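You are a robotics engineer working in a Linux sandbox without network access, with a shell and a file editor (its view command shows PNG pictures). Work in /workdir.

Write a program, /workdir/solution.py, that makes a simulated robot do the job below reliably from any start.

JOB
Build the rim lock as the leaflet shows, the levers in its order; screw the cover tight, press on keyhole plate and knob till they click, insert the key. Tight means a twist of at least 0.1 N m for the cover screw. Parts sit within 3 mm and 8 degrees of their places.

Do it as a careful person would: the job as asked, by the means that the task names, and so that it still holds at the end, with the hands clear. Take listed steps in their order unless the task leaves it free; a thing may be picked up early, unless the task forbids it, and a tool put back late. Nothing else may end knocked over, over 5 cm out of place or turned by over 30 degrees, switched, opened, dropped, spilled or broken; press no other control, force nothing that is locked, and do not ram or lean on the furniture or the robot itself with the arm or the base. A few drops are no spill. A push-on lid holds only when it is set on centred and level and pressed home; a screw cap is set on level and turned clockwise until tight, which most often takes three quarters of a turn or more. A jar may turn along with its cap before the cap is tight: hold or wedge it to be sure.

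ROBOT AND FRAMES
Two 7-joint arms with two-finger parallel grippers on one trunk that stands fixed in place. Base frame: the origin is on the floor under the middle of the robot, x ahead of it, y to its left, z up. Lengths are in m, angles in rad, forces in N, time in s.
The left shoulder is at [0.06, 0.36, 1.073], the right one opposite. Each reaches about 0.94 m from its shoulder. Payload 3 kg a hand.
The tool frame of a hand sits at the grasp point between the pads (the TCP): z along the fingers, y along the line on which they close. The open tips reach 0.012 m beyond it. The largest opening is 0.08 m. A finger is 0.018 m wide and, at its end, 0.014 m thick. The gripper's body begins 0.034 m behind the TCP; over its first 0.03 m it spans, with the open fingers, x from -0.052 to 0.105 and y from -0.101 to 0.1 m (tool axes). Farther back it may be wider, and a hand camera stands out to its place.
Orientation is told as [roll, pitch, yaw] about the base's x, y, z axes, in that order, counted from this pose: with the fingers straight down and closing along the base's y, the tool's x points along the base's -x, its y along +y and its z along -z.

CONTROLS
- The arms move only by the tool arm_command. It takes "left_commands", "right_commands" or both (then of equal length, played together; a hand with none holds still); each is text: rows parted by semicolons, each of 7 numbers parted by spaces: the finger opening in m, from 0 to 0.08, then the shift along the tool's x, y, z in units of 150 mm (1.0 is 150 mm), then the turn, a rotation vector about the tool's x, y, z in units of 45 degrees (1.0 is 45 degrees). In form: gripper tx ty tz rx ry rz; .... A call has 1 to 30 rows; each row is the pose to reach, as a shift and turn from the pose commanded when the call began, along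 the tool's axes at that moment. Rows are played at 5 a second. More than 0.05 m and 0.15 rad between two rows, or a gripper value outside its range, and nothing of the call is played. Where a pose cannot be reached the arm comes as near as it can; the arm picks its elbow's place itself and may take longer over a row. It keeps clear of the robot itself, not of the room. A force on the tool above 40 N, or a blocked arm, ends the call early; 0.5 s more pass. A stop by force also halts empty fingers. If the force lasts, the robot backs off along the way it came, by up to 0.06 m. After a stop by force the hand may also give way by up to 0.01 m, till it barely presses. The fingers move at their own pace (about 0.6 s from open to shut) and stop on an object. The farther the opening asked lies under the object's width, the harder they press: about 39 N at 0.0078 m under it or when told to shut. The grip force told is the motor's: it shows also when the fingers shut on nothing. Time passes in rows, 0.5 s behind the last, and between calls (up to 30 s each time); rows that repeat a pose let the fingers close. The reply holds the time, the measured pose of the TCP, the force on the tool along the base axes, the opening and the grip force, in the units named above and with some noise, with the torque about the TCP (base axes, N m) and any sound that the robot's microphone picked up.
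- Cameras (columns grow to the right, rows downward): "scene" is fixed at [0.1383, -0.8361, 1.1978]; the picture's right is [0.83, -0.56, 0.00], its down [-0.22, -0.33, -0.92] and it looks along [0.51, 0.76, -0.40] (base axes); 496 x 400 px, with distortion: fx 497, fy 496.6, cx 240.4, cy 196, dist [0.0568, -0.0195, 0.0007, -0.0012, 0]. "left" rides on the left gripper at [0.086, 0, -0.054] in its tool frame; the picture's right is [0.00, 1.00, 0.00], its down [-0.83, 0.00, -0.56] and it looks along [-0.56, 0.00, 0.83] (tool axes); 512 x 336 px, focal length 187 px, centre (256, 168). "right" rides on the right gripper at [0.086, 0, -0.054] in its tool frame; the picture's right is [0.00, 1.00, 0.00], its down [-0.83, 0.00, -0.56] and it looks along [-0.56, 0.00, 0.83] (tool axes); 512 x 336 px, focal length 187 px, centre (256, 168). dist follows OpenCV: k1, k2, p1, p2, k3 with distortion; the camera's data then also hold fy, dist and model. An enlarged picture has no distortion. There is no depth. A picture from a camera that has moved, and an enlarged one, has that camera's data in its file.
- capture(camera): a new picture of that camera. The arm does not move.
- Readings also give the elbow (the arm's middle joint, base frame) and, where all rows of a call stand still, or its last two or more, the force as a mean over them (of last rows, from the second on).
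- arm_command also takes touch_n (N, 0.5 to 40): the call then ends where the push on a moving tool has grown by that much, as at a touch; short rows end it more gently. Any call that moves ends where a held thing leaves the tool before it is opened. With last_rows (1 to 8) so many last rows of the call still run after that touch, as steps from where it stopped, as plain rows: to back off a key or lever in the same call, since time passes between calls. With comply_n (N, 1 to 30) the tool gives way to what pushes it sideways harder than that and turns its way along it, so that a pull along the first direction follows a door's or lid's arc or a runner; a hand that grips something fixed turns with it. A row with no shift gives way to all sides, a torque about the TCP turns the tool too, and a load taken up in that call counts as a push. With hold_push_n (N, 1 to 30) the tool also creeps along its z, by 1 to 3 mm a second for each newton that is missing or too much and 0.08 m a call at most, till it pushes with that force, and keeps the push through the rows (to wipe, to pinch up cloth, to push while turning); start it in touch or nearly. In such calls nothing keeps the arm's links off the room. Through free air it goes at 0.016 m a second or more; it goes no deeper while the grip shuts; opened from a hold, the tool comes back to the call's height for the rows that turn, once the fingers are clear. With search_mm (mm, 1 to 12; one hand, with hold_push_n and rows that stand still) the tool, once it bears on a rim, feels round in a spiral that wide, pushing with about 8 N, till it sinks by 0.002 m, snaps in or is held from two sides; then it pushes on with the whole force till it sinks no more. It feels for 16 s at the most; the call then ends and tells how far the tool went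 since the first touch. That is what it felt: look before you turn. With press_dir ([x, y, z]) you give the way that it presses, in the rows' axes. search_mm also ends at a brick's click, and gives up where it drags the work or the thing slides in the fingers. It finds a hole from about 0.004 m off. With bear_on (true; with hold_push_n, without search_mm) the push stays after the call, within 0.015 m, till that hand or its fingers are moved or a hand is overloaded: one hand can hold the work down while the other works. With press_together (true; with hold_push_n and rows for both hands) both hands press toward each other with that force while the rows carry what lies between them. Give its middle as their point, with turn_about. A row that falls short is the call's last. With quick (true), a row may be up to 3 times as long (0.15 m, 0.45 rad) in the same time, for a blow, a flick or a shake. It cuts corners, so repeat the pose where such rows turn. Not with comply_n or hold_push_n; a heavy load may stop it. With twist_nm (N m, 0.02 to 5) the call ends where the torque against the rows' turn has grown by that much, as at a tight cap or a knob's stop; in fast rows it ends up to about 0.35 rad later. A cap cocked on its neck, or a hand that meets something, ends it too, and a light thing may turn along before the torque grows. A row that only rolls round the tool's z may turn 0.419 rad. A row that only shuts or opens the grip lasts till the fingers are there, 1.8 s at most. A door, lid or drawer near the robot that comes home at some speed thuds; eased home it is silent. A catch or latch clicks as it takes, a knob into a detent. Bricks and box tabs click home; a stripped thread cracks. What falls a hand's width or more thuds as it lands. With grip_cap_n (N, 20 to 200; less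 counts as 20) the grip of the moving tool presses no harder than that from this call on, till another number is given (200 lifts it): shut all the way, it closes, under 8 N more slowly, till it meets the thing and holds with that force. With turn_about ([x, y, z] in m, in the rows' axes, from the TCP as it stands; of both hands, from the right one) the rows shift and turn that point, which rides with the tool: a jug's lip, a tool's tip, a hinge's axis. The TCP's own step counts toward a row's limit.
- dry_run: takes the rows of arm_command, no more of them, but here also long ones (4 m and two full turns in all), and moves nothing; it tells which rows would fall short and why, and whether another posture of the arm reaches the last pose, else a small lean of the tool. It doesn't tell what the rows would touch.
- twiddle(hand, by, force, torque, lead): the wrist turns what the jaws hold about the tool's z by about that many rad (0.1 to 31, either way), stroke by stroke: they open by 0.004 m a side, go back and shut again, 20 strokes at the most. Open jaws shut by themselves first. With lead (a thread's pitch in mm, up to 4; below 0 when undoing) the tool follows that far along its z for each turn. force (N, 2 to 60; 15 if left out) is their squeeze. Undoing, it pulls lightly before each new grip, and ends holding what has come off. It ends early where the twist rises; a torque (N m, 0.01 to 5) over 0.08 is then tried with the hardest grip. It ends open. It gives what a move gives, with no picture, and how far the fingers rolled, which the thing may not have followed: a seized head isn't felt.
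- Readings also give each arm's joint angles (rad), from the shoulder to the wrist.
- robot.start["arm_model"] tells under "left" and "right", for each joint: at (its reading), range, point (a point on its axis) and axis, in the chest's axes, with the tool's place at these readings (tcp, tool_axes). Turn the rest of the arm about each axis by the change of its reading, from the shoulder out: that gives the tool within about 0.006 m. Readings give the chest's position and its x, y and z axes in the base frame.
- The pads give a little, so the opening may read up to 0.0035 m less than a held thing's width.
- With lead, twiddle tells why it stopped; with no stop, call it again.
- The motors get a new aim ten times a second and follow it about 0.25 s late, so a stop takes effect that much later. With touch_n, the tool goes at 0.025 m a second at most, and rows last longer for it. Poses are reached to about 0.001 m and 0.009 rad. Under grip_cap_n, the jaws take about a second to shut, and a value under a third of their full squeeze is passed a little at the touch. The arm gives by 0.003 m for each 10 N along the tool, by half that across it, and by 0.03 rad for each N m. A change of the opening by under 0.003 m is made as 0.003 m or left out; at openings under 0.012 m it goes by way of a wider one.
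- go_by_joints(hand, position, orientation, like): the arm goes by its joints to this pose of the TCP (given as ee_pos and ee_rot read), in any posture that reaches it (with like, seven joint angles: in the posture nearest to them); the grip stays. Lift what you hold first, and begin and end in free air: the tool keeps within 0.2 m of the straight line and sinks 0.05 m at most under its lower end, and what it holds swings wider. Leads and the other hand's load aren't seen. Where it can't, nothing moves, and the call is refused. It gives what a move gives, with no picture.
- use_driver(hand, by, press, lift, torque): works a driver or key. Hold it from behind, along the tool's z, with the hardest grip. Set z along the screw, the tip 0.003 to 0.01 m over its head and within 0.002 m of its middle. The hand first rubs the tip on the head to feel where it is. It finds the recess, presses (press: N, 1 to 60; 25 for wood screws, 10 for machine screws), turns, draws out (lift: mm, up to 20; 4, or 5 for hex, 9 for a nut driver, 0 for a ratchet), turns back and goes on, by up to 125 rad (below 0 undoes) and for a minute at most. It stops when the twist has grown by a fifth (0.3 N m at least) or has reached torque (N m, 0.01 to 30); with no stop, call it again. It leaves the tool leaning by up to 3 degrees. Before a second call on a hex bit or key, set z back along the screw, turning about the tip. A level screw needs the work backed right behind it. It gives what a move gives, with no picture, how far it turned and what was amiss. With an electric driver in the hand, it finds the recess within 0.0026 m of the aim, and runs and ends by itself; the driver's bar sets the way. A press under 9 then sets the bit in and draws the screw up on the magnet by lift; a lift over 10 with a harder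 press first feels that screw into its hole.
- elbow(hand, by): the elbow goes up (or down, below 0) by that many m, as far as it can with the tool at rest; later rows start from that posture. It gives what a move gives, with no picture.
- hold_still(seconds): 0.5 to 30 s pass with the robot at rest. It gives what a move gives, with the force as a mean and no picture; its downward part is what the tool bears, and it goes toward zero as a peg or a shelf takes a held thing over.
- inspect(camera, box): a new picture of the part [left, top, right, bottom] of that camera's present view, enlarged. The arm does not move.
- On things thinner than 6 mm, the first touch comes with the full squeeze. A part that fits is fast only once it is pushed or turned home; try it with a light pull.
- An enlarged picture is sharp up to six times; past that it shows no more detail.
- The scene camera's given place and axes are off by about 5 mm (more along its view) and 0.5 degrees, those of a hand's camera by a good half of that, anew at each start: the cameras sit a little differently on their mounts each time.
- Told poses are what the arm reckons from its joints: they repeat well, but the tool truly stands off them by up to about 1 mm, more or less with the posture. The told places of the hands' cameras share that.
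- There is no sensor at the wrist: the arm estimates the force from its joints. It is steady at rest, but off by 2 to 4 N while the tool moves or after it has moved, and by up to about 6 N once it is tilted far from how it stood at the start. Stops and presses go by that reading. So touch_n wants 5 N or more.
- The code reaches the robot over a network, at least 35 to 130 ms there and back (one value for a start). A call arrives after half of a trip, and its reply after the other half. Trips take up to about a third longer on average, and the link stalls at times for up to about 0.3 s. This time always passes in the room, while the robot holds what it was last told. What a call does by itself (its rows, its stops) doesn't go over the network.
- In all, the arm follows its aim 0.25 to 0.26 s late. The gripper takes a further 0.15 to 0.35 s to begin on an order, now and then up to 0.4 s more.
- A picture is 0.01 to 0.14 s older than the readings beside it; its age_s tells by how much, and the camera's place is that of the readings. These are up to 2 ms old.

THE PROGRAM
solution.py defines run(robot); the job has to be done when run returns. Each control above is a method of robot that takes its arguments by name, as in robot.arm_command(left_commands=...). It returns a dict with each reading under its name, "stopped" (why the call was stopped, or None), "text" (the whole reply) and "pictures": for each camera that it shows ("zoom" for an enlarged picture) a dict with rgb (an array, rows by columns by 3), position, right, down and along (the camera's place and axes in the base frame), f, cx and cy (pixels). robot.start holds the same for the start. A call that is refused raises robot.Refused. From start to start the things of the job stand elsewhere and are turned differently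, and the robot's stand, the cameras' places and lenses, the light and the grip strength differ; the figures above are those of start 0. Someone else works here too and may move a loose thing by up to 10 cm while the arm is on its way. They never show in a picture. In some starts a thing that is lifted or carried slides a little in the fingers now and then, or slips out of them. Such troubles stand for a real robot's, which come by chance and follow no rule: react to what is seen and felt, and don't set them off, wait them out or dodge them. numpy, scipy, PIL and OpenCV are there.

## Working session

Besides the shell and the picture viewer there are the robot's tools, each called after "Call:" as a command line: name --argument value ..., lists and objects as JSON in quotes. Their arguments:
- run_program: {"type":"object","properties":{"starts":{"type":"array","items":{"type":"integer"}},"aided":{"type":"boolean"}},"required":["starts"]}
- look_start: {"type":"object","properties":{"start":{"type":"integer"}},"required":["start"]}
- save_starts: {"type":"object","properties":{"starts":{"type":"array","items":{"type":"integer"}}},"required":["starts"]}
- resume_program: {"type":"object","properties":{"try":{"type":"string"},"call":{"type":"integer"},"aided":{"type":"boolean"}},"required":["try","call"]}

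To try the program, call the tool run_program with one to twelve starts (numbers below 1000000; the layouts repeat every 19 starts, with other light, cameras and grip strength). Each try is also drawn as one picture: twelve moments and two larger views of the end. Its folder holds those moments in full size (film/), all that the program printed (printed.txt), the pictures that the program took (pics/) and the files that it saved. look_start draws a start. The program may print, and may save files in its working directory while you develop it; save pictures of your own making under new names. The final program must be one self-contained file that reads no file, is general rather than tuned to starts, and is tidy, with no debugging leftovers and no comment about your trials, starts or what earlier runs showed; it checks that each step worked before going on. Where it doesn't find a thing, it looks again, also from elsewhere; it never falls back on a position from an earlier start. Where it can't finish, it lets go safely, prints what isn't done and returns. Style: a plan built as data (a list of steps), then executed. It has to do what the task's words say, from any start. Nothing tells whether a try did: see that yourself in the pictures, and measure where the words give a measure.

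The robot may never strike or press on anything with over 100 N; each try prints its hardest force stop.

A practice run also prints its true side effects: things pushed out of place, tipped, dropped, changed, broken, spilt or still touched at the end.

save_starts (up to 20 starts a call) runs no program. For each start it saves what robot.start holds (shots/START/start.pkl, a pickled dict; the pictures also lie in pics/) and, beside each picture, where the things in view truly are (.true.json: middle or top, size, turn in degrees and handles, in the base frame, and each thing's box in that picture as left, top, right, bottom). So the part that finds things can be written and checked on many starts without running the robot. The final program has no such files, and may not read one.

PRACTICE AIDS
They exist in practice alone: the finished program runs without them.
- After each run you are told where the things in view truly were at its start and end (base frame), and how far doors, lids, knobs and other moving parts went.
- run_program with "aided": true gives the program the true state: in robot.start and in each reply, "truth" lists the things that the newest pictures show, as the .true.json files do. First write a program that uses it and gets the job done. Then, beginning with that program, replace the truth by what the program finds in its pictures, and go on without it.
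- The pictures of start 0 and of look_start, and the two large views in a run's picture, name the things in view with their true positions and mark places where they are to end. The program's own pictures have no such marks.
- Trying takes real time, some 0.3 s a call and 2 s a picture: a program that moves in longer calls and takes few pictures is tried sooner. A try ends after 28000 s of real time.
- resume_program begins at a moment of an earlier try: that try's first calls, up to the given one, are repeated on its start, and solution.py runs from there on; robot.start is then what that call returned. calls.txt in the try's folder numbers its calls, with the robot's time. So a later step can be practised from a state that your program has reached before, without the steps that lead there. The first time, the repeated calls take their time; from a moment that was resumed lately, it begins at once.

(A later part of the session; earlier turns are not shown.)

```bash
cd /workdir; cat src/g_locksmith.py
```

```text
from f_lookout import *

# ----------------------------------------------------------------------------
# The skills
# ----------------------------------------------------------------------------


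@dataclass
class Seat:
    """Where a part belongs in the case.

    It has to be lined up from `entry` mm above, and is home when it bears less than `slack` mm
    above. `mates` are points of fitted parts, as (name, point), that it follows. A part that
    would hide the case is held `aside` by that many mm for the cameras. One that might stay on
    the rim of its hole unnoticed is given a `wiggle`.
    """
    pose: np.ndarray
    entry: float
    slack: float = 3.0
    mates: tuple = ()
    aside: float = 0.0
    snaps: bool = False
    wiggle: bool = False


class Locksmith:
    """The left hand brings the parts from its side and watches; the right one builds."""

    CRUISE = TABLE + 110
    COMFORT, MOST_SLIDE = 780.0, 44.0
    FAR_POINTS = {"rack": (-26, 44, 0), "case": (26, 54, 0)}
    NUDGES = [(0, 0, 0), (0, 0, 0), (1, 0, 0), (0, 1, 0), (-1, 0, 0), (0, -1, 0)]
    SPINS = 9 * [(0, 0, 9)]
    PRESS, TORQUE, TIGHT = 32.0, 0.2, 0.13

    def __init__(self, robot):
        self.robot, self.bench = robot, Bench()
        self.left, self.right = Arm(robot, "left"), Arm(robot, "right")
        self.lookout = Lookout(self.bench, (self.left, self.right))
        self.seats, self.lever_order, self.clicked = {}, None, set()
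        self.holder = self.held = self.grasp = None
        self.stops = 0

    def attempt(self, step):
        """Does a step, going at it afresh after each setback; tells whether it is done."""
        missing, self.stops = None, 0
        for count in range(step.tries):
            try:
                self.make_room()
                if missing:
                    self.find(missing, count)
                step.skill(self, *step.arguments)
                return True
            except (Setback, self.robot.Refused) as setback:
                print(f"{step.label}: {setback}")
                missing = getattr(setback, "missing", None)
        return False

    def stand_back(self):
        """Puts down what is held and takes both hands clear of the work."""
        for action in (self.make_room, self.put_back, lambda: self.held and self.let_go(8),
                       lambda: self.park(self.left), lambda: self.park(self.right)):
            try:
                action()
            except (Setback, self.robot.Refused) as setback:
                print(f"while standing back: {setback}")

    # -- getting about

    def other(self, arm):
        return self.left if arm is self.right else self.right

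    def carry(self, arm, *targets, **options):
        """Moves an arm; a part that it holds goes along."""
        done = arm.move(*targets, **options)
        self.note_hold()
        return done

    def note_hold(self):
        """Notes where the held part is, or about where it has fallen."""
        if not self.held:
            return
        name, arm, grasp = self.held, self.holder, self.grasp
        place = arm.pose @ inverse(grasp.tool)
        if arm.width > 1.5 and "left the tool" not in arm.text:
            self.bench.loose[name] = place
            return
        self.holder = self.held = None
        fall = Relief(self.bench.bodies(name), 0.5).clearance(apply(place, KINDS[name].shape.points))
        self.bench.loose[name] = next((end for end in (grasp.source, grasp.target) if apart(end, place) < 8),
                                      lifted(place, -fall))
        near = apart(grasp.target, place) < 8
        raise Setback(f"the {name} slipped out of the {arm.side} hand", None if near else name)

    def travel(self, arm, goal, opening=None):
        """Goes to the goal over all that is in the way, and feels its way down among the things.

        A part is carried no higher than needed. The fingers take the opening before they come down.
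        """
        points = np.vstack([finger_points(arm.width)[::6], PALM_SKIN[::3]])
        start, height, without = arm.aim, max(arm.aim[2, 3], goal[2, 3]), []
        if arm is self.holder:
            points = np.vstack([points, apply(inverse(self.grasp.tool), KINDS[self.held].shape.points[::3])])
            without = [self.held]
        elif apart(start, goal) > 40:
            height = max(height, self.CRUISE)
        relief = Relief(self.bench.bodies(*without), 8.0)
        ends = [lifted(end, height - end[2, 3]) for end in (start, goal)]
        path = [ends[0], *arm.way(*ends, 6.0, 3.0)]
        rise = max(0.0, 9 + 15 * min(self.stops, 3) - min(relief.clearance(apply(tool, points)) for tool in path))
        first, last = (arm.within_reach(lifted(end, rise)) for end in ends)
        over = lifted(goal, np.clip(self.CRUISE - goal[2, 3], 0, last[2, 3] - goal[2, 3]))
        free = self.carry(arm, first, first, last, last, over)
        if free and opening is not None:
            arm.set_opening(opening)
        if free and over[2, 3] > goal[2, 3] + 0.1:
            free = self.carry(arm, goal, step=5, touch_n=12)
        if not free:
            self.stops += 1
            raise Setback(f"the {arm.side} arm was stopped on its way")

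    def park(self, arm):
        goal = flat(580, 430 * arm.sign, 930) @ DOWN
        if np.abs(arm.aim - goal).max() > 3:
            self.travel(arm, goal)

    def make_room(self):
        """Parks an arm that was in the other one's way."""
        for arm in (self.right, self.left):
            if "other arm" in arm.text:
                arm.text = ""
                self.park(self.other(arm))

    def give_way(self, arm, place, distance):
        if apart(arm.aim, place) < distance:
            self.park(arm)

    def watch(self, place):
        """Puts the left camera where it sees this place from the side, under the right hand."""
        goal = flat(*place[:2, 3], 850, -50) @ shift(x=-240 - 30 * min(self.stops, 2)) @ turn("y", -20) @ DOWN
        if np.abs(self.left.aim - goal).max() > 15:
            self.travel(self.left, goal)
        self.left.set_opening(80)

    # -- finding things

    def take_stock(self):
        for arm in (self.left, self.right):
            arm.opening = 80.0
            arm.move(lifted(arm.aim, max(0, 1040 - arm.aim[2, 3])), flat(680, 235 * arm.sign, 1040) @ DOWN)
        for arm in (self.left, self.right):
            viewpoints = [flat(x, y * arm.sign, z, yaw * arm.sign) @ DOWN for x, y, z, yaw in
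                          ((680, 235, 1040, 0), (700, 300, 1000, -35), (720, 200, 1060, 25), (620, 260, 960, 0))]
            if not any(arm.move(viewpoint) and arm.calibrate() for viewpoint in viewpoints):
                raise Setback(f"the {arm.side} camera does not show its fingers clearly")
            if not any(arm.move(viewpoint) and self.lookout.survey(arm) for viewpoint in viewpoints):
                raise Setback(f"not all parts were found on the {arm.side}")

    def read_leaflet(self):
        arm = self.right
        self.left.move(flat(620, 330, 1000) @ DOWN)
        for x, y, z, pitch in ((720, -70, 1090, 30), (740, 0, 1060, 40), (740, -180, 1040, 40)):
            arm.move(flat(x, y, z) @ turn("y", -pitch) @ DOWN)
            self.lever_order = self.lookout.read_leaflet(arm)
            if self.lever_order:
                return
        raise Setback("the leaflet could not be read")

    def circle(self, arm, point, height, back, swings):
        """Takes the arm to viewpoints round a point, one after the other."""
        heading = np.degrees(np.arctan2(*(point - arm.shoulder)[1::-1]))
        for swing in swings:
            viewpoint = flat(*point[:2], height, heading + swing) @ shift(x=-back) @ DOWN
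            self.travel(arm, arm.within_reach(viewpoint), 80)
            yield

    def find(self, name, count):
        """Searches round a thing's last known place from two sides; the higher the count, the wider."""
        self.put_back()
        shape, last = KINDS[name].shape, self.bench.pose(name)
        middle = apply(last, shape.middle)
        arm = self.left if middle[1] > 60 else self.right
        self.park(self.other(arm))
        reach = 100 + 20 * count + 0.7 * shape.radius
        area = (max(middle[0] - reach, 540), min(middle[0] + reach, 990), middle[1] - reach, middle[1] + reach)
        swings = (45, -15) if count % 2 else (-45, 15)
        pictures = [self.lookout.overview(arm, area)
                    for _ in self.circle(arm, middle, TABLE + 70 + reach, reach - 70, swings)]
        carrier = self.bench.carrier_of(name)
        for place in self.lookout.spot(pictures, carrier, area)[:1] if carrier else ():
            self.bench.put(carrier, place)
            if apart(last, self.bench.pose(name)) > 5:
                return
        fits = []
        for place in self.lookout.spot(pictures, name, area, self.likely_places(name))[:3]:
            pictures = [arm.look(apply(place, shape.corners), 8)
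                        for _ in self.circle(arm, apply(place, shape.middle), self.CRUISE, 10, (-35, 35))]
            fits.append(self.lookout.confirm(pictures, name, place))
            if fits[-1].score > self.lookout.CLEAR:
                break
        best = max(fits, key=lambda fit: fit.score, default=None)
        if best is None or best.share < self.lookout.SEEN:
            raise Setback(f"the {name} was not found", name)
        self.bench.put(name, best.pose)

    def likely_places(self, name):
        """Where a part is if it has dropped back into the rack or into its seat."""
        places = [self.bench.pose("rack") @ RACK_PLACES[name]] if name in RACK_PLACES else []
        return places + ([self.target_of(name)] if name in self.seats else [])

    # -- taking and leaving things

    def approach(self, arm, name, choose):
        """Comes over a thing and looks at it; gives the grasp chosen for where it lies now."""
        grasp = choose()
        for _ in range(3):
            if grasp is None:
                raise Setback(f"no way to take the {name}", name)
            tool = grasp.source @ grasp.tool
            over = lifted(tool, np.clip(68 + (tool - tool @ MOUNT)[2, 3], 30, 70))
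            self.travel(arm, over, max(grasp.opening, 30))
            self.lookout.check(arm, name)
            grasp = choose()
            if grasp and np.abs(to_vector(inverse(over) @ grasp.source @ grasp.tool)[3:]).max() < 0.2:
                return grasp
        raise Setback(f"the {name} does not lie still")

    def take(self, arm, name, choose):
        grasp = self.approach(arm, name, choose)
        tool = grasp.source @ grasp.tool
        arm.opening = grasp.opening
        arm.move(lifted(tool, 30), lifted(tool, 14))
        arm.lower(14 + grasp.grip.sink)
        if arm.pose[2, 3] > tool[2, 3] + max(2, 0.35 * (grasp.grip.level - grasp.grip.tips)):
            arm.move(lifted(tool, 30))
            raise Setback(f"the fingers met something on their way to the {name}", name)
        arm.set_opening(0)
        if abs(arm.width - grasp.grip.width) > 3.5:
            arm.set_opening(grasp.opening)
            arm.move(lifted(tool, 30))
            raise Setback(f"the fingers did not shut on the {name}", name)
        self.holder, self.held, self.grasp = arm, name, grasp
        grasp.tool = inverse(grasp.source) @ lifted(tool, arm.pose[2, 3] - tool[2, 3])

    def let_go(self, gap):
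        """Takes the push off the held part, opens by the gap and rises."""
        arm = self.holder
        self.note_hold()
        self.holder = self.held = None
        if np.linalg.norm((arm.pose - arm.aim)[:3, 3]) > 1.5:
            arm.play([pose(arm.pose[:3, 3], arm.aim[:3, :3])])
        arm.set_opening(arm.width + gap)
        arm.move(lifted(arm.aim, 30), step=8)

    def lay_down(self, place, gap):
        arm, name, tool = self.holder, self.held, place @ self.grasp.tool
        self.travel(arm, lifted(tool, 8))
        arm.lower(8.5)
        if arm.pose[2, 3] > tool[2, 3] + 6.5:
            self.carry(arm, lifted(arm.aim, 10))
            raise Setback(f"the {name} met something as it was laid down")
        self.let_go(gap)
        self.bench.loose[name] = place

    def put_back(self):
        """Leaves the held part on the bare table if it stands there, else where it was taken."""
        if not self.held:
            return
        arm, grasp, planner = self.holder, self.grasp, Planner(self.bench, self.held)
        self.park(self.other(arm))
        place = None
        if planner.kind.stands and planner.suits(grasp, lifted(pose(), 0.5)):
            place = planner.free_place(pose(), (arm, grasp))
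        self.lay_down(grasp.source if place is None else place, grasp.opening - grasp.grip.width)

    def slide(self, arm, name, distance):
        """Draws a thing toward the arm along the table."""
        self.take(arm, name, lambda: Planner(self.bench, name).slide(arm, distance))
        grasp = self.grasp
        arm.move(grasp.target @ inverse(grasp.source) @ arm.aim, step=4)
        self.bench.put(name, arm.pose @ inverse(grasp.tool))
        self.let_go(6)

    def draw_near(self, name):
        """Slides the rack or the case till its farthest place is in easy reach of the right hand."""
        distance = apart(self.bench.pose(name) @ pose(self.FAR_POINTS[name]), pose(self.right.shoulder))
        distance = min(distance - self.COMFORT, self.MOST_SLIDE)
        if distance > 8 and Planner(self.bench, name).slide(self.right, distance):
            self.park(self.left)
            self.slide(self.right, name, distance)

    def relay(self, name, arms):
        """Lays a part where the right hand can take it further, upright if possible; tells whether an arm could."""
        kind, lying = KINDS[name], self.bench.pose(name)
        rests = [kind.righted(lying), *kind.rests()[1:]] if is_toppled(lying) else [pose()]
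        for rest, arm in product(rests, arms):
            def choose():
                return Planner(self.bench, name).hand_over(arm, self.right, self.bench.pose(name),
                                                           self.target_of(name), rest)

            if tilt_of(rest) < 135 and choose():
                self.park(self.other(arm))
                self.take(arm, name, choose)
                self.lay_down(self.grasp.target, 8)
                if not is_toppled(rest):
                    self.bench.loose[name] = self.grasp.target @ inverse(rest)
                return True
        return False

    def fetch(self, name):
        """Gets a part into the right hand, by way of a free place on the table where that is plainer."""
        def direct(source):
            return next(Planner(self.bench, name).grasps(self.right, source, self.target_of(name)), None)

        kind, plainest = KINDS[name], direct(None)
        if plainest is None:
            self.draw_near("case")
            raise Setback(f"no way to put the {name} in its place", "case")
        if self.bench.carrier_of(name) == "rack" and direct(self.bench.pose(name)) is None:
            self.draw_near("rack")
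        for _ in range(4):
            toppled = is_toppled(self.bench.pose(name))
            grasp = None if toppled and kind.stands else direct(self.bench.pose(name))
            if grasp:
                if not toppled and grasp.lean() > plainest.lean() + 4:
                    self.relay(name, [self.left])
                self.give_way(self.left, self.bench.pose(name), 300)
                return self.take(self.right, name, lambda: direct(self.bench.pose(name)))
            if not self.relay(name, [self.right, self.left] if toppled else [self.left, self.right]):
                if toppled or not kind.handles:
                    break
                self.park(self.right)
                self.slide(self.left, name, 70)
        raise Setback(f"no way to take the {name} to its place", name)

    # -- building

    def target_of(self, name):
        """A part's seat in the base frame, moved as far as its mates sit off their own seats."""
        seat, change = self.seats[name], np.eye(4)
        if seat.mates:
            planned = np.array([apply(self.seats[mate].pose, point) for mate, point in seat.mates])
            actual = np.array([apply(self.bench.built[mate], point) for mate, point in seat.mates])
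            a, b = ((points - points.mean(0)) @ (1, 1j, 0) for points in (planned, actual))
            angle = wrap(np.degrees(np.angle(np.vdot(a, b))), 90)
            change = shift(*actual.mean(0)[:2]) @ turn("z", angle) @ shift(*-planned.mean(0)[:2])
        return self.bench.pose("case") @ change @ seat.pose

    def aim_for(self, name):
        """The tool's pose with the held part in its seat."""
        return KINDS[name].nearest(self.target_of(name), self.grasp.target) @ self.grasp.tool

    def hover_for(self, name):
        seat, home = self.seats[name], self.aim_for(name)
        return pose(-seat.aside * upright(home)[:3, 0]) @ lifted(home, seat.entry + 4)

    def note_built(self, name, place):
        """Notes a part's measured place in the case, level and at its seat's height."""
        place = inverse(self.bench.pose("case")) @ place @ shift(z=KINDS[name].height())
        self.bench.loose.pop(name, None)
        self.bench.built[name] = flat(*place[:2, 3], self.seats[name].pose[2, 3], yaw_of(place))

    def line_up(self, name):
        """Brings the held part over its seat, by what both cameras see of it and of the lock."""
        arm, corners = self.right, KINDS[name].shape.corners
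        for _ in range(3):
            views = self.lookout.view_lock((arm, self.left), apply(self.bench.pose(name), corners))
            fit = self.lookout.in_hand(views, name, arm.pose, self.grasp)
            if fit.share < self.lookout.SEEN:
                self.put_back()
                raise Setback(f"the {name} was not in the hand as it was taken")
            self.grasp.tool = inverse(fit.pose) @ arm.pose
            self.note_hold()
            for mate in {mate for mate, _ in self.seats[name].mates}:
                seen = self.lookout.in_lock(views, mate, self.bench.pose(mate), 0.3)
                if seen.share > self.lookout.SEEN:
                    self.note_built(mate, seen.pose)
            goal, points = self.hover_for(name), apply(fit.pose, corners)
            if np.linalg.norm(apply(goal @ inverse(arm.pose), points) - points, axis=1).max() < 4:
                return
            self.carry(arm, goal)

    def insert(self, name):
        """Lowers the held part into its seat; where it bears too early, looks and tries again."""
        arm, seat = self.right, self.seats[name]
        self.give_way(self.left, self.target_of(name), 210)
        self.travel(arm, self.hover_for(name))
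        self.watch(self.target_of(name))
        hides_yaw = KINDS[name].period and not KINDS[name].shows_yaw
        for x, y, spin in self.NUDGES + (self.SPINS if hides_yaw else []):
            self.grasp.tool = turn("z", spin) @ self.grasp.tool
            self.line_up(name)
            home = shift(x, y) @ self.aim_for(name)
            if apart(arm.aim, home) > 8:
                self.carry(arm, lifted(home, seat.entry + 4), step=15)
            arm.settle(lifted(home, seat.entry + 1), 0.25)
            arm.lower(seat.entry + 3)
            if seat.wiggle:
                arm.wiggle()
            self.note_hold()
            if arm.pose[2, 3] < home[2, 3] + seat.slack:
                return
            above = lifted(arm.aim, home[2, 3] + seat.entry + 4 - arm.aim[2, 3])
            self.carry(arm, above, above, self.hover_for(name), step=8)
            if not Planner(self.bench, name).has_room(arm, home, [arm.width], Planner.TIGHT):
                break
        self.put_back()
        raise Setback(f"the {name} did not go into its place")

    def look_at(self, place, points):
        """Both hands' views of these points at a place in the lock."""
        arm = self.right
        if np.linalg.norm((arm.aim - place)[:3, 3]) > 125:
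            self.give_way(self.left, place, 210)
            self.travel(arm, flat(*place[:2, 3], TABLE + 120) @ DOWN)
        self.watch(place)
        return self.lookout.view_lock((arm, self.left), points)

    def sits(self, name):
        """Measures a part that should be in its seat, and notes where it is."""
        kind, place = KINDS[name], self.bench.pose(name)
        self.bench.built[name] = self.seats[name].pose
        try:
            views = self.look_at(place, apply(place, kind.shape.corners))
        finally:
            del self.bench.built[name]
        seat = kind.nearest(self.bench.pose("case") @ self.seats[name].pose, place)
        fit = self.lookout.in_lock(views, name, seat, 1.0)
        if fit.share < self.lookout.SEEN:
            raise Setback(f"the {name} does not show in its place", name)
        middle = pose(kind.shape.middle)
        error = to_vector(inverse(kind.nearest(seat, fit.pose) @ middle) @ fit.pose @ middle)
        self.bench.loose[name] = fit.pose
        return np.linalg.norm(error[:3]) < 2.7 and np.degrees(np.linalg.norm(error[3:])) < 7

    def seated_tool(self, name):
        """The tool's pose with the held part exactly in its seat, whatever its mates do."""
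        seat = self.bench.pose("case") @ self.seats[name].pose
        return KINDS[name].nearest(seat, self.bench.pose(name)) @ self.grasp.tool

    def straighten(self, name):
        """Shifts a part that has clicked home to the middle of its play, without lifting it."""
        arm = self.right
        self.take(arm, name, lambda: next(Planner(self.bench, name).grasps(arm, self.bench.pose(name), None), None))
        arm.move(shift(*(self.seated_tool(name) - arm.pose)[:2, 3]) @ arm.aim, step=1)

    def fit(self, name, seat):
        """Puts a part into the case, unless it has fallen into its seat by itself."""
        self.seats[name], arm = seat, self.right
        if self.held and self.holder is not arm:
            self.put_back()
        if not self.held:
            if np.linalg.norm((self.bench.pose(name) - self.target_of(name))[:3, 3]) < 8 and self.sits(name):
                return self.note_built(name, self.bench.pose(name))
            (self.straighten if name in self.clicked else self.fetch)(name)
        if name not in self.clicked:
            clicks = arm.clicks
            self.insert(name)
            if seat.snaps and arm.clicks == clicks:
                arm.press(self.seated_tool(name), self.PRESS)
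            if seat.snaps and arm.clicks > clicks:
                self.clicked.add(name)
        self.let_go(Planner.RELEASE)
        if not self.sits(name):
            raise Setback(f"the {name} does not sit right")
        self.note_built(name, self.bench.pose(name))

    def fit_lever(self, level, seat):
        self.fit(self.lever_order[level], seat)

    def stand_over(self, name, tips):
        """The handiest upright pose of the right hand over a fitted part, its tips at this height in the case."""
        place = self.bench.pose("case") @ shift(*self.bench.built[name][:2, 3], tips + TIP_REACH)
        tools = [place @ turn("z", yaw) @ DOWN for yaw in range(0, 360, 15)]
        relief = Relief(self.bench.bodies(name), 1.5)
        roomy = [tool for tool in tools if relief.clearance(apply(tool, finger_points(19))) > 0.2]
        return min(roomy or tools, key=self.right.strain)

    def press_home(self, name):
        """Presses on a part with shut fingers till it clicks, unless it has done so already."""
        if name in self.clicked:
            return
        arm, clicks = self.right, self.right.clicks
        top = self.bench.built[name][2, 3] + KINDS[name].height()
        self.travel(arm, self.stand_over(name, top + 30), 30)
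        self.lookout.view_lock([arm], apply(self.bench.pose(name), KINDS[name].shape.corners))
        over = self.stand_over(name, top + 12)
        self.travel(arm, over, 0)
        arm.lower(14)
        arm.press(over, self.PRESS)
        arm.move(lifted(arm.aim, 30), step=8)
        if arm.clicks == clicks:
            raise Setback(f"the {name} did not click")
        self.clicked.add(name)

    def head_gap(self, name):
        """How far a screw's head is known to stand above the cover."""
        return self.bench.built[name][2, 3] + 11 - LID

    def measure_screw(self, name):
        place, seat = self.bench.pose(name), self.bench.built[name]
        views = self.look_at(place, apply(place, SCREW.shape.corners))
        fit = self.lookout.in_lock(views, name, self.bench.pose("case") @ shift(*seat[:2, 3], 19.5), 0.9, 4.5)
        if fit.share < self.lookout.SEEN:
            self.bench.loose[name] = self.bench.pose("case") @ self.bench.built.pop(name)
            raise Setback(f"the {name} does not show in its place", name)
        self.bench.built[name] = shift(*seat[:2, 3], (inverse(self.bench.pose("case")) @ fit.pose)[2, 3])

    def turn_screw(self, name):
        """Feels for the cover beside a screw and turns the screw from just above it; tells the twist that ended it."""
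        arm, tool, twist = self.right, self.stand_over(name, LID), 0.0
        self.give_way(self.left, tool, 350)
        self.travel(arm, lifted(tool, 14), 19)
        arm.lower(17, 5)
        cover = arm.pose[2, 3] - tool[2, 3]
        if cover < 2.5:
            arm.settle(lifted(tool, cover + np.clip(self.head_gap(name) - 3.3, 0.8, 2.5)), 0.4, 3)
            twist = arm.twiddle(4.9, self.TORQUE)
            arm.set_opening(max(arm.width, 16))
        arm.move(lifted(arm.aim, 30), step=8)
        return twist

    def tighten(self, name):
        """Turns a screw with the fingers till its head is on the cover and has twice stood the twist."""
        if name not in self.bench.built:
            self.fit(name, self.seats[name])
        firm = 0
        for _ in range(7):
            twist = self.turn_screw(name)
            self.measure_screw(name)
            firm += self.head_gap(name) < 0.7 and twist >= self.TIGHT
            if firm == 2:
                return
        raise Setback(f"the {name} did not get tight")
```

```bash
cd /workdir; cat src/d_arm.py; cat src/h_plan.py
```

```text
from b_models import *
from c_vision import *

# ----------------------------------------------------------------------------
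# One arm with its gripper and camera
# ----------------------------------------------------------------------------


class Arm:
    """`aim` is the commanded pose and `pose` the one read back; both are the TCP's."""

    LONGEST = 714.0
    WRIST = (-105.0, 200.0)
    VIEW = np.array([512, 336])
    FOCAL = 186.7

    def __init__(self, robot, side):
        self.robot, self.side = robot, side
        self.sign = 1 if side == "left" else -1
        self.shoulder = np.array([60.0, 360.0 * self.sign, 1073.0])
        self.correction, self.offset, self.clicks = np.eye(4), np.zeros(3), 0
        self.read(robot.start)
        self.aim, self.opening = self.pose, min(self.width, 80.0)

    def read(self, reply):
        angles = Rotation.from_euler("xyz", reply[f"{self.side}_ee_rot"])
        position = 1000 * np.array(reply[f"{self.side}_ee_pos"]) + self.offset
        self.pose = pose(position, angles.as_matrix()) @ DOWN
        self.width = 1000 * reply[f"{self.side}_gripper_width"]
        self.push = reply[f"{self.side}_wrist_force"][2]
        self.text = reply.get("text", "")
        self.clicks += any(line.startswith("heard") and ("snap" in line or "click" in line)
                           for line in self.text.splitlines())
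        return reply

    def order(self, control, **arguments):
        """Calls one of the robot's controls; tells why it was stopped, if it was."""
        try:
            return self.read(control(**arguments))["stopped"]
        except self.robot.Refused as refusal:
            self.read(self.robot.hold_still(seconds=0.5))
            self.text = str(refusal)
            return self.text

    # -- reach

    def stretch(self, tool):
        """How far the wrist would be from the shoulder, for one pose or for many."""
        out = tool[..., :3, 3] - self.shoulder
        along = (out * tool[..., :3, 2]).sum(-1)
        return np.hypot(np.sqrt(np.abs((out * out).sum(-1) - along ** 2)) - 88, along - 207)

    def forearm(self, tool):
        """The way that the forearm would point, with the elbow up."""
        stretch = np.clip(self.stretch(tool), 300, self.LONGEST)
        dip = np.arccos((393 ** 2 + stretch ** 2 - 326 ** 2) / (2 * 393 * stretch))
        return unit(unit(tool[:3, 3] - 207 * tool[:3, 2] - self.shoulder) - (0, 0, np.tan(dip)))

    def roll(self, tool):
        """The hand's turn from the forearm's direction, counted within the wrist's range."""
        x, y, _ = self.forearm(tool) @ tool[:3, :3]
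        middle = np.mean(self.WRIST)
        return wrap(self.sign * np.degrees(np.arctan2(y, -x)) - middle) + middle

    def strain(self, tool):
        """How far the wrist would be turned from its handiest angle."""
        return abs(self.roll(tool) - 30)

    def reaches(self, tool):
        """Whether the arm gets there, without flipping its wrist for a lean."""
        return (self.stretch(tool) < self.LONGEST and self.WRIST[0] < self.roll(tool) < self.WRIST[1]
                and abs(self.roll(tool) - self.roll(upright(tool))) < 60)

    # -- moving

    def way(self, start, end, step, angle=7.0):
        """Poses along a straight line; the hand turns the way that its wrist allows."""
        swing = wrap(yaw_of(upright(end)) - yaw_of(upright(start)))
        swing += 360 * round((-self.sign * (self.roll(end) - self.roll(start)) - swing) / 360)
        lean = to_vector(inverse(turn("z", swing) @ start) @ end)[3:]
        travel = end[:3, 3] - start[:3, 3]
        turning = abs(swing) + np.degrees(np.linalg.norm(lean))
        count = int(max(np.linalg.norm(travel) / step, turning / angle)) + 1
        poses = [pose(start[:3, 3] + share * travel,
                      (turn("z", share * swing) @ start @ from_vector(np.r_[0, 0, 0, share * lean]))[:3, :3])
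                 for share in np.arange(1, count + 1) / count]
        return [self.within_reach(between) for between in poses[:-1]] + [end]

    def within_reach(self, tool):
        inward = unit((self.shoulder - tool[:3, 3]) * (1, 1, 0))
        return pose(inward * max(self.stretch(tool) - self.LONGEST - 2, 0)) @ tool

    def play(self, poses, **options):
        """Plays the poses as rows; tells whether all of them were reached."""
        for first in range(0, len(poses), 20):
            batch = poses[first:first + 20]
            rows = (to_vector(inverse(self.aim) @ target) / np.repeat([150, np.pi / 4], 3) for target in batch)
            text = ";".join(" ".join(f"{value:.5f}" for value in (self.opening / 1000, *row)) for row in rows)
            stopped = self.order(self.robot.arm_command, **{f"{self.side}_commands": text}, **options)
            self.aim = batch[-1]
            if stopped or "out of reach" in self.text:
                self.aim = self.pose
                return False
        return True

    def move(self, *targets, step=40.0, **options):
        poses, start = [], self.aim
        for target in targets:
            poses += self.way(start, target, step)
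            start = target
        return self.play(poses + [start], **options)

    def settle(self, target, within, tries=6):
        """Comes to the target from aside till it is met, since the joints ignore very small steps."""
        command = target
        for _ in range(tries):
            self.play([shift(2, 2, 4) @ command @ from_vector(np.r_[0, 0, 0, 0.008, 0.008, 0.015]), command, command])
            miss = (target - self.pose)[:3, 3]
            if np.hypot(*miss[:2]) < within:
                break
            command = pose(0.5 * miss) @ command

    def lower(self, depth, force=7.0):
        """Goes straight down by this depth, or till the push has grown by the force."""
        depths = np.linspace(0, depth, int(depth / 1.8) + 2)[1:]
        self.play([lifted(self.aim, -down) for down in (*depths, depth)], touch_n=force)

    def wiggle(self):
        """Circles with a light push till what is held sinks off a rim, then goes down till it bears again."""
        start, height = self.aim, self.pose[2, 3]
        for nudge in arc(0, 0, 1.2, count=4):
            self.play(2 * [shift(*nudge, -1.8) @ start])
            if self.pose[2, 3] < height - 1:
                break
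        else:
            self.play([lifted(start, -1.8), start, start])
        self.lower(4, 5)

    def press(self, over, force):
        """Pushes down till a click or this force, then lets up; keeps the TCP over the given pose."""
        start, clicks, idle = self.aim, self.clicks, self.push
        for _ in range(16):
            command = shift(*(over - self.pose)[:2, 3], -1.3) @ self.aim
            if not self.play([command, command]) or self.clicks > clicks or self.push - idle > force:
                break
        eased = pose((*over[:2, 3], self.pose[2, 3]), start[:3, :3])
        self.play([eased, eased])

    def twiddle(self, turns, torque):
        """Turns what stands between the fingers clockwise; tells the twist (N m) that stopped them, or 0."""
        stop = self.order(self.robot.twiddle, hand=self.side, by=2 * np.pi * turns, force=60, torque=torque,
                          lead=0.05) or ""
        self.aim, self.opening = self.pose, self.width
        reached = re.search(r"about ([\d.]+) N m", stop)
        return float(reached[1]) if reached else torque * ("torque asked for" in stop)

    def set_opening(self, width):
        width = float(np.clip(width, 0, 80))
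        if width != self.opening:
            self.opening = width
            self.play([self.aim])

    # -- looking

    def camera(self):
        return self.pose @ MOUNT @ self.correction

    def window(self, points):
        """The part of the camera's view (left, top, right, bottom) that holds these points."""
        local = apply(inverse(self.camera()), points)
        pixels = self.VIEW / 2 + self.FOCAL * local[:, :2] / np.maximum(local[:, 2:], 10)
        return np.r_[np.clip(pixels.min(0), 0, self.VIEW), np.clip(pixels.max(0), 0, self.VIEW)]

    def enlarged(self, window):
        share = np.clip(((window[2:] - window[:2]) / self.VIEW).max(), 1 / 6, 1)
        size = np.ceil(share * self.VIEW)
        corner = np.clip(np.round((window[:2] + window[2:] - size) / 2), 0, self.VIEW - size)
        reply = self.robot.inspect(camera=self.side, box=[int(v) for v in (*corner, *(corner + size))])
        return reply["pictures"]["zoom"]

    def picture(self, data):
        """The picture; the arm's poses are shifted to agree with its camera's told place."""
        picture = Picture(data, self.correction)
        picture.tool = picture.told @ inverse(MOUNT)
        change = picture.tool[:3, 3] - self.pose[:3, 3]
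        self.offset, self.aim, self.pose = self.offset + change, pose(change) @ self.aim, picture.tool
        picture.blockers = fingers_at(picture.tool, self.width)
        return picture

    def look(self, points, margin=4.0):
        """One enlarged picture that holds these points."""
        around = np.vstack([points + margin * np.array(way) for way in np.vstack([np.eye(3), -np.eye(3)])])
        return self.picture(self.enlarged(self.window(around)))

    def panorama(self, points, zoom):
        """One picture of these points, put together from enlarged ones."""
        window = self.window(points)
        corner, size = np.floor(window[:2]), np.ceil(window[2:] - window[:2])
        data = self.robot.capture(camera=self.side)["pictures"][self.side]
        whole = dict(data, f=zoom * data["f"], cx=zoom * (data["cx"] - corner[0]),
                     cy=zoom * (data["cy"] - corner[1]))
        extent = tuple(int(v) for v in zoom * size)
        blurred = resampled(data, whole, extent)[0]
        rgb, tile = blurred.copy(), self.VIEW / zoom
        counts = np.ceil((size - 4) / (tile - 4)).astype(int)
        for x in np.linspace(0, max(size[0] - tile[0], 0), counts[0]):
            for y in np.linspace(0, max(size[1] - tile[1], 0), counts[1]):
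                start = corner + (x, y)
                piece, covered = resampled(self.enlarged(np.r_[start, start + tile]), whole, extent)
                gain = np.median((blurred[covered] + 1) / (piece[covered] + 1), axis=0)
                rgb[covered] = gain * piece[covered]
        return self.picture(dict(whole, rgb=np.clip(rgb, 0, 255).astype(np.uint8)))

    def calibrate(self):
        """Finds how the camera sits on its mount from its view of the open fingers."""
        self.correction, pictures = np.eye(4), []
        for _, place in fingers_at(self.pose, self.width):
            picture = self.look(apply(place, FINGER.corners[FINGER.corners[:, 2] > -10]), margin=7)
            finger = inverse(self.pose) @ place
            picture.camera, picture.blockers = MOUNT, []
            pictures.append((picture, finger))
        pair = Shape.joined([(FINGER, finger) for _, finger in pictures])
        pictures = [picture for picture, _ in pictures]
        guesses = best_guesses(pictures, pair, [np.eye(4)], grid((9, 1), (9, 1), (9, 1)), 0.7)
        fit = best_fit(pictures, pair, guesses, [5, 5, 5, 0.4, 0.4, 0.4])
        self.correction = inverse(MOUNT) @ inverse(fit.pose) @ MOUNT
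        return fit.share > 0.7
from g_locksmith import *

# ----------------------------------------------------------------------------
# The plan
# ----------------------------------------------------------------------------


class Step:
    def __init__(self, label, skill, *arguments, tries=8):
        self.label, self.skill, self.arguments, self.tries = label, skill, arguments, tries


def fitting(name, *seat, **options):
    return Step(f"fit the {name}", Locksmith.fit, name, Seat(*seat, **options))


def on(name, *points):
    return tuple((name, point) for point in points)


PLAN = [
    Step("find the parts", Locksmith.take_stock),
    Step("read the leaflet", Locksmith.read_leaflet),
    Step("draw the rack into reach", Locksmith.draw_near, "rack"),
    Step("draw the case into reach", Locksmith.draw_near, "case"),
    fitting("follower", flat(*HUB, FLOOR), 13),
    fitting("latch", flat(0.2, 22, FLOOR), 22),
    fitting("snib", flat(26, 54.5, FLOOR), 22),
    fitting("spring", flat(-28, 22, FLOOR), 10, slack=2.0),
    fitting("bolt", flat(0.2, -14, FLOOR), 28),
    fitting("link", flat(-28.9, 22, 11.4), 10, mates=on("follower", (0, -16, 17)) + on("latch", (-8, 0, 17))),
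    *(Step(f"fit lever {level + 1}", Locksmith.fit_lever, level, Seat(flat(*PIVOT, 6 + 3 * level), 25 - 3 * level))
      for level in range(len(LEVERS))),
    fitting("cover", flat(0, 0, RIM), 7, slack=2.4, aside=45),
    fitting("first screw", flat(*SCREW_POSTS[0], 22.2), 5, slack=1.4, wiggle=True),
    Step("tighten the first screw", Locksmith.tighten, "first screw", tries=3),
    fitting("second screw", flat(*SCREW_POSTS[1], 22.2), 5, slack=1.4, wiggle=True),
    Step("tighten the second screw", Locksmith.tighten, "second screw", tries=3),
    fitting("spindle", flat(*HUB, 3.8), 24, slack=4, mates=on("follower", (-4, 0, 0), (4, 0, 0))),
    fitting("keyhole plate", flat(*KEYWAY, LID), 4.5, slack=2.4, snaps=True,
            mates=on("cover", (1, -38, 0), (19, -38, 0))),
    Step("press the keyhole plate till it clicks", Locksmith.press_home, "keyhole plate"),
    fitting("rose", flat(*HUB, LID), 27, mates=on("spindle", (0, 0, 50))),
    fitting("key", flat(*KEYWAY, 1), 33, slack=4, mates=on("keyhole plate", (0, 0, 6))),
    fitting("knob", flat(*HUB, 36.8), 17.5, slack=5.5, snaps=True, mates=on("spindle", (-4, 0, 50), (4, 0, 50))),
    Step("press the knob till it clicks", Locksmith.press_home, "knob"),
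]


def run(robot):
    locksmith, steps = Locksmith(robot), list(PLAN)
    while steps and locksmith.attempt(steps[0]):
        steps.pop(0)
    locksmith.stand_back()
    print("Not done: " + "; ".join(step.label for step in steps) if steps else "The rim lock is built.")
```

```bash
cd /workdir; cat src/e_bench.py; cat w/x_dev.py; cat dev.py
```

```text
from d_arm import *

# ----------------------------------------------------------------------------
# What is known of the things on the bench, and which grasps that leaves
# ----------------------------------------------------------------------------


class Setback(Exception):
    """Something did not go as planned; the step starts again, after a search for what is `missing`."""

    def __init__(self, reason, missing=None):
        super().__init__(reason)
        self.missing = missing


class Relief:
    """A height map of the table and the bodies on it, each widened by the margin."""

    CORNER, EXTENT, STEP = np.array([450.0, -750.0]), np.array([750.0, 1500.0]), 0.05

    def __init__(self, bodies, margin):
        self.cell = max(0.2, margin / 4)
        self.heights = np.zeros((self.EXTENT / self.cell).astype(int), np.uint16)
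        solids = [apply(place, solid) for shape, place in bodies for solid in shape.volumes]
        for solid in sorted(solids, key=lambda corners: corners[:, 2].max()):
            outline = cv2.convexHull(np.ascontiguousarray(self.cells(solid)[:, ::-1]))
            top = int(max(solid[:, 2].max() - TABLE, 0) / self.STEP)
            cv2.fillConvexPoly(self.heights, outline, top)
            cv2.polylines(self.heights, [outline], True, top, 1 + int(2 * margin / self.cell))

    def cells(self, points):
        return np.rint((points[..., :2] - self.CORNER) / self.cell).astype(np.int32)

    def clearance(self, points):
        """How far the points could sink before one of them touches."""
        cells = np.clip(self.cells(points), 0, np.array(self.heights.shape) - 1)
        return (points[..., 2] - TABLE - self.STEP * self.heights[cells[..., 0], cells[..., 1]]).min(-1)

    def settled(self, shape, place, way=(0, 0, 1)):
        """The pose moved along the way till the shape rests on what is under it; None if it can't lie there."""
        gaps = self.clearance(apply(place, shape.points)[:, None, None] + at_height(arc(0, 0, 1, count=4), 0)[:, None])
        gaps = gaps.max(1)
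        near = gaps[gaps > -5]
        if len(near) < 0.7 * len(gaps) or near.min() > 6:
            return None
        return pose(-near.min() * np.divide(way, way[2])) @ place


@dataclass
class Grasp:
    """`tool` is the tool's pose in the part's frame; the part goes from `source` to `target`."""
    grip: Grip
    tool: np.ndarray
    source: np.ndarray
    target: np.ndarray
    opening: float

    def lean(self):
        return tilt_of(self.tool @ DOWN)


class Bench:
    """`loose` holds poses in the base frame, `built` the poses of fitted parts in the case."""

    def __init__(self):
        self.loose, self.built = {}, {}

    def pose(self, name):
        return self.loose["case"] @ self.built[name] if name in self.built else self.loose[name]

    def kind(self, name):
        return CLOSED_CASE if name == "case" and "cover" in self.built else KINDS[name]

    def carrier_of(self, name):
        """The rack, the tray or the case, if this thing rests on one of them."""
        if name in self.built:
            return "case"
        middle = apply(self.loose[name], KINDS[name].shape.middle)
        for carrier in ("rack", "tray"):
            if carrier in self.loose and 5 < self.loose[name][2, 3] - TABLE < 18:
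                below = apply(inverse(self.loose[carrier]), [middle]) * (1, 1, 0) + (0, 0, 1)
                if KINDS[carrier].shape.contains(below)[0]:
                    return carrier
        return None

    def load_of(self, name):
        """The things that ride on this one."""
        return [part for part in (*self.loose, *self.built) if self.carrier_of(part) == name]

    def put(self, name, place):
        """Notes a thing's new pose; what rides on it goes along."""
        for part in set(self.load_of(name)) & set(self.loose):
            self.loose[part] = place @ inverse(self.loose[name]) @ self.loose[part]
        self.loose[name] = place

    def bodies(self, *without):
        return [(KINDS[name].shape, self.pose(name))
                for name in (*self.loose, *self.built) if name not in without]

    def ground_of(self, name):
        """The relief of all that this thing might lie on."""
        return Relief(self.bodies(name, *self.load_of(name)), 0.0)


class Planner:
    """Finds grasps of one part that the arms reach and the other things leave room for."""

    FRONT, MIDDLE = 575.0, flat(680, 20, TABLE)
    RELEASE = 2.4
    ROOMY, TIGHT = 1.5, 0.0
    LEAST = {ROOMY: 0.2, TIGHT: -0.6}

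    def __init__(self, bench, name):
        self.bench, self.name = bench, name
        self.kind, others = KINDS[name], bench.bodies(name)
        self.reliefs = {margin: Relief(others, margin) for margin in (self.ROOMY, self.TIGHT, 3.0)}

    def has_room(self, arm, tool, openings, margin):
        """Whether the hand can come straight down to this pose."""
        return (arm.reaches(tool) and arm.reaches(lifted(tool, 60))
                and all(self.reliefs[margin].clearance(apply(tool, finger_points(opening))) > self.LEAST[margin]
                        for opening in openings)
                and self.reliefs[3.0].clearance(apply(tool, PALM_SKIN)) > 2.5)

    def easiest(self, arm, place, tool, openings, margin):
        """Among the part's alike poses, the handiest that leaves the hand room."""
        places = sorted(self.kind.alike(place), key=lambda alike: arm.strain(alike @ tool))
        return next((alike for alike in places if self.has_room(arm, alike @ tool, openings, margin)), None)

    def holds(self, arm, place, grips):
        """The ways to hold the part as (grip, tool pose, margin), the plainest first."""
        ranked = []
        for rank, grip in enumerate(grips):
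            for flip, lean in product((0, 180), grip.leans):
                tool = grip.tool(flip, lean)
                strain = min(arm.strain(alike @ tool) for alike in self.kind.alike(place)[::3])
                cost = 8 * rank / max(len(grips) - 1, 1) + max(lean, -2.5 * lean) + strain / 15
                ranked += [(cost, grip, tool, self.ROOMY), (cost + 10, grip, tool, self.TIGHT)]
        return [row[1:] for row in sorted(ranked, key=lambda row: row[0])]

    def grasps(self, arm, source, target, grips=None):
        """The grasps with which this arm can take the part from source to target; None is anywhere."""
        if grips is None:
            grips = self.kind.grips if source is None else self.kind.grips_at(source)
        place = next(place for place in (target, source, self.MIDDLE) if place is not None)
        for grip, tool, margin in self.holds(arm, place, grips):
            end = None
            if target is not None:
                end = self.easiest(arm, target, tool, [grip.width, grip.width + self.RELEASE], margin)
                if end is None:
                    continue
            if source is None:
                yield Grasp(grip, tool, None, end, grip.width + 12)
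                continue
            for gap in (12, 7, 4) if margin else (7, 4, self.RELEASE):
                start = self.easiest(arm, source, tool, [grip.width, grip.width + gap], margin)
                if start is not None:
                    yield Grasp(grip, tool, start, end, grip.width + gap)
                    break

    def suits(self, grasp, rest):
        """Whether a hand that holds the part so could leave it on a bare table in this resting pose."""
        if tilt_of(rest @ grasp.tool @ DOWN) > 37:
            return False
        fingers, palm = (apply(grasp.tool, points) for points in (finger_points(grasp.grip.width + 3), PALM_SKIN))
        return (apply(rest, fingers)[:, 2].min() > 0.3 and apply(rest, palm)[:, 2].min() > 2.6
                and not self.kind.shape.hides(fingers, 1e4 * rest[2, :3]).any())

    def free_place(self, rest, *holds):
        """A pose on the bare table with much room round it, which is good for each (arm, grasp) of the holds."""
        relief, shape = self.reliefs[3.0], self.kind.shape
        room = relief.cell * cv2.distanceTransform((relief.heights == 0).astype(np.uint8), cv2.DIST_L2, 3)
        outline, shifts = shape.points[::1 + len(shape.points) // 80], grid((100, 10), (200, 10))
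        moves, ranked = np.array([pose(move) for move in shifts]), []
        for yaw in range(-180, 180, 15):
            place = self.MIDDLE @ turn("z", yaw) @ shift(*-apply(rest, shape.middle)[:2]) @ rest
            points = apply(place, outline) + shifts[:, None]
            cells = relief.cells(points)
            gaps = np.minimum(room[cells[..., 0], cells[..., 1]], points[..., 0] - self.FRONT).min(1)
            good = np.flatnonzero(gaps > 3)
            for arm, grasp in holds:
                good = good[arm.stretch(moves[good] @ place @ grasp.tool) < arm.LONGEST]
                good = good[relief.clearance(apply(place @ grasp.tool, PALM_SKIN[::16]) + shifts[good, None]) > 2.5]
            merits = np.minimum(gaps, 30) - 0.05 * np.linalg.norm(shifts, axis=1) - 0.03 * abs(wrap(yaw + 90))
            ranked += [(merits[i], moves[i] @ place) for i in good[np.argsort(-merits[good])[:15]]]
        for _, place in sorted(ranked, key=lambda row: -row[0]):
            places = [self.easiest(arm, place, grasp.tool, [grasp.grip.width + 12], self.ROOMY) for arm, grasp in holds]
            if all(place is not None for place in places):
                return places[0]
        return None

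    def suited(self, arm, source, target, lying, rests):
        """Grasps on the part as it is `lying` that suit the resting poses: a few for each way the pads face."""
        faced = Counter()
        for grasp in chain(*(self.grasps(arm, source, target, self.kind.grips_at(lying, spare))
                             for spare in (False, True))):
            facing = tuple(np.rint(grasp.tool[:3, 1]))
            if faced[facing] < 2 and all(self.suits(grasp, rest) for rest in rests):
                faced[facing] += 1
                yield grasp

    def hand_over(self, giver, taker, source, target, rest):
        """A grasp with which one arm lays the part in a resting pose where the other can take it further.

        That is to the target; a part that can stand is only stood upright if it rests on its side.
        """
        if not is_toppled(rest):
            taking = (replace(grasp, tool=inverse(rest) @ grasp.tool) for grasp in self.grasps(taker, None, target)
                      if self.kind.stands and self.suits(grasp, pose()))
        elif self.kind.stands:
            taking = self.suited(taker, None, None, rest, [rest, self.kind.righted(rest)])
        else:
            taking = self.suited(taker, None, target, rest, [rest])
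        taking = list(islice(taking, 2))
        rests = [self.kind.grounded(source), rest] if is_toppled(source) else [rest]
        for grasp in self.suited(giver, source, None, source, rests) if taking else ():
            for other in taking:
                grasp.target = self.free_place(rest, (giver, grasp), (taker, other))
                if grasp.target is not None:
                    return grasp
        return None

    def slide(self, arm, distance):
        """A grasp that slides the thing toward the arm, by as much of the distance as there is room for."""
        source = self.bench.pose(self.name)
        relief = Relief(self.bench.bodies(self.name, *self.bench.load_of(self.name)), 4.0)
        toward = pose(unit((arm.shoulder - apply(source, self.kind.shape.middle)) * (1, 1, 0)))
        moves = sorted(product(np.arange(distance, 0, -4.0), (0, 12, -12, 25, -25, 45, -45)),
                       key=lambda move: -move[0] * np.cos(np.radians(move[1])))
        grasps = list(islice(self.grasps(arm, source, None, self.kind.handles), 12))
        for (length, angle), grasp in product(moves, grasps):
            points = apply(source, np.vstack([self.kind.shape.points + (0, 0, 1.5),
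                                              apply(grasp.tool, finger_points(grasp.opening)[::4])]))
            move = length * (turn("z", angle) @ toward)[:3, 3]
            if all(relief.clearance(points + share * move) > 0 for share in (1, 0.75, 0.5, 0.25)):
                grasp.target = pose(move) @ source
                return grasp
        return None
import pickle,time,base64,zlib,re,sys
np.set_printoptions(suppress=True,linewidth=200,precision=2)
LOG=open('log.txt','w'); T0=time.time(); SPENT={}; CAP=[80*60]
_print=print
def log(*a): _print(*a,file=LOG,flush=True)
TN={'case':'rim lock case','bolt':'dead bolt','latch':'bevelled latch','follower':'brass follower','cover':'black lock cover','rose':'brass rose','spring':'latch spring','link':'copper link','snib':'snib slide','spindle':'square spindle','key':'long door key'}
class Counting:
    def __init__(s,r,n): s.r,s.n,s.start,s.truth,s.t=r,n,r.start,{},0; s.Refused=r.Refused
    def __getattr__(s,k):
        f=getattr(s.r,k)
        def g(**kw):
            if time.time()-T0>CAP[0]: CAP[0]=1e9; raise TimeoutError('real time cap')
            t0=time.time(); o=f(**kw); s.n+=1; SPENT[k]=SPENT.get(k,0)+time.time()-t0
            tr=o.get('truth') or []
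            for t in (tr.get('things',[]) if isinstance(tr,dict) else tr):
                p=s.truth.get(t['name']); s.truth[t['name']]=t
                if p is None or np.abs(np.subtract(p['centre'],t['centre'])).max()>.0025 or abs(wrap(p['yaw']-t['yaw']))>3 or abs(p['tilt']-t['tilt'])>3: log('    TRUE',t['name'],np.array(t['centre'])*1e3,t['yaw'],t['tilt'])
            if k not in('inspect','capture'):
                h='left' if 'left_commands' in kw or kw.get('hand')=='left' else 'right'; s.t=o.get('t',0)
                extra=[l for l in o['text'].split('\n') if not re.match(r'(t:|(left|right)_(ee|wrist|moment|grip|grasp|joint|elbow)|chest|\w+ joints allow)',l)]
                log('  #%d %s %s rows=%d %s p=%s w=%.1f F=%s t=%.0f %s'%(s.n,k[:7],h[0],kw.get(h+'_commands','').count(';')+1,{a:b for a,b in kw.items() if 'commands' not in a} or '',np.array(o[h+'_ee_pos'])*1e3,o[h+'_gripper_width']*1e3,np.array(o[h+'_wrist_force']).round(1),s.t,' | '.join(extra)[:400]))
                if k=='twiddle': log('   stopped=',o['stopped'],[q for q in o if not q.startswith(('left_','right_'))],o['right_moment'])
            return o
        return g
NF=[0]; _bf=best_fit
def kname(s): return next((n for n,k in KINDS.items() if k.shape is s),'closed' if s is CLOSED_CASE.shape else 'PALM' if s is PALM else 'FINGER')
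def best_fit(pictures,shape,guesses,doubt,**o):
    f=_bf(pictures,shape,guesses,doubt,**o); name=kname(shape).split()[-1]; NF[0]+=1
    d=to_vector(inverse(guesses[0])@f.pose); who=sys._getframe(1).f_code.co_name
    if who=='follow': who=sys._getframe(2).f_code.co_name
    if who=='in_lock': who=sys._getframe(3).f_code.co_name
    log('  fit%d %s %s p=%s yaw %.1f tilt %.1f share %.2f n %d d0=%s %s'%(NF[0],who,name,f.pose[:3,3],yaw_of(f.pose),tilt_of(f.pose),f.share,f.count,d[:3],np.degrees(d[3:])))
    if KEEP and (who!='view_lock' or f.share<.6): pickle.dump(dict(name=name,pics=[dict(rgb=cv2.imencode('.jpg',p.rgb,[1,95,cv2.IMWRITE_JPEG_SAMPLING_FACTOR,cv2.IMWRITE_JPEG_SAMPLING_FACTOR_444])[1],f=p.focal,c=p.centre,camera=p.camera,blockers=[(kname(s),T) for s,T in p.blockers]) for p in pictures],guesses=guesses,doubt=doubt,o=o,pose=f.pose),open('fit%03d.pkl'%NF[0],'wb'))
    return f
def snapshot(w,i):
    st=dict(i=i,n=w.robot.n,loose=w.bench.loose,built=w.bench.built,order=w.lever_order,tints=w.lookout.tints,clicked=w.clicked,arms=[{k:getattr(a,k) for k in('aim','opening','correction','offset')} for a in(w.left,w.right)])
    pickle.dump(st,open('state%02d.pkl'%i,'wb'))
def restore(w,st):
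    fix=lambda D:{k:from_vector(to_vector(v)) for k,v in D.items()}
    w.bench.loose.update(fix(st['loose'])); w.bench.built.update(fix(st['built'])); w.lever_order=st['order']; w.lookout.tints=st.get('tints',{}); w.clicked=st.get('clicked',set())
    w.right.read(w.robot.hold_still(seconds=0.5)); o=w.robot.hold_still(seconds=0.5)
    for a,d in zip((w.left,w.right),st['arms']): a.__dict__.update(d); a.read(o); np.abs(a.aim-a.pose).max()>2 and (print("REPLAY OFF",(a.aim-a.pose)[:3,3]),setattr(a,'aim',a.pose))
    for s in PLAN:
        if s.skill is Locksmith.fit: w.seats[s.arguments[0]]=s.arguments[1]
        if s.skill is Locksmith.fit_lever and w.lever_order: w.seats[w.lever_order[s.arguments[0]]]=s.arguments[1]
def print(*a): _print(*a); log('PRINT',*a)
def run(robot):
    st=pickle.loads(zlib.decompress(base64.b64decode(STATE))) if STATE else None
    w=Locksmith(Counting(robot,st['n'] if st else 0))
    if st: restore(w,st)
    log('BEGIN',time.strftime('%H:%M:%S')); fails=0
    for i in range(st['i'] if st else 0,min(STOP,len(PLAN))):
        if i in SKIP: continue
        log('STEP',i,PLAN[i].label,'real',round(time.time()-T0),'cpu',round(time.process_time()),{k:round(v) for k,v in SPENT.items()})
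        try: ok=w.attempt(PLAN[i])
        except Exception: import traceback; print('CRASH',traceback.format_exc()[-500:]); ok=False
        if not ok:
            print('FAILED',i); fails+=1
            if i<2 or fails>1 or CAP[0]>1e8: break
            try: w.put_back()
            except Setback as e: print(e)
        snapshot(w,i+1)
    if 'after' in globals(): after(w)
    w.stand_back(); log('END',time.strftime('%H:%M:%S'),{k:round(v) for k,v in SPENT.items()})
    _print('end',time.strftime('%H:%M'),round(time.time()-T0),'s')
#!/usr/bin/env python3
"""usage: dev.py STOP [try step] [extra.py]: builds a dev solution.py; prints the call to resume at"""
import sys,pickle,zlib,base64,subprocess,glob
a=sys.argv[1:]; sk=[x[5:] for x in a if x.startswith('skip=')]; a=[x for x in a if not x.startswith('skip=')]; SK=[i for r in (sk[0].split(',') if sk else []) for i in range(int(r.split('-')[0]),int(r.split('-')[-1])+1)]; extra=[x for x in a if x.endswith('.py')]; a=[x for x in a if x not in extra]; st=''
if len(a)>1:
    raw=open(glob.glob(f'/workdir/runs/{a[1]}*')[0]+'/state%02d.pkl'%int(a[2]),'rb').read(); st=base64.b64encode(zlib.compress(raw)).decode(); print('resume',glob.glob(f'/workdir/runs/{a[1]}*')[0].split('/')[-1],'call',pickle.loads(raw)['n'])
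open('/workdir/w/x_cfg.py','w').write(f'STOP={a[0]}\nSKIP={SK}\nKEEP=True\nSTATE="{st}"\n')
subprocess.run(['python3','/workdir/build.py','/workdir/w/x_cfg.py','/workdir/w/x_dev.py',*extra])
```

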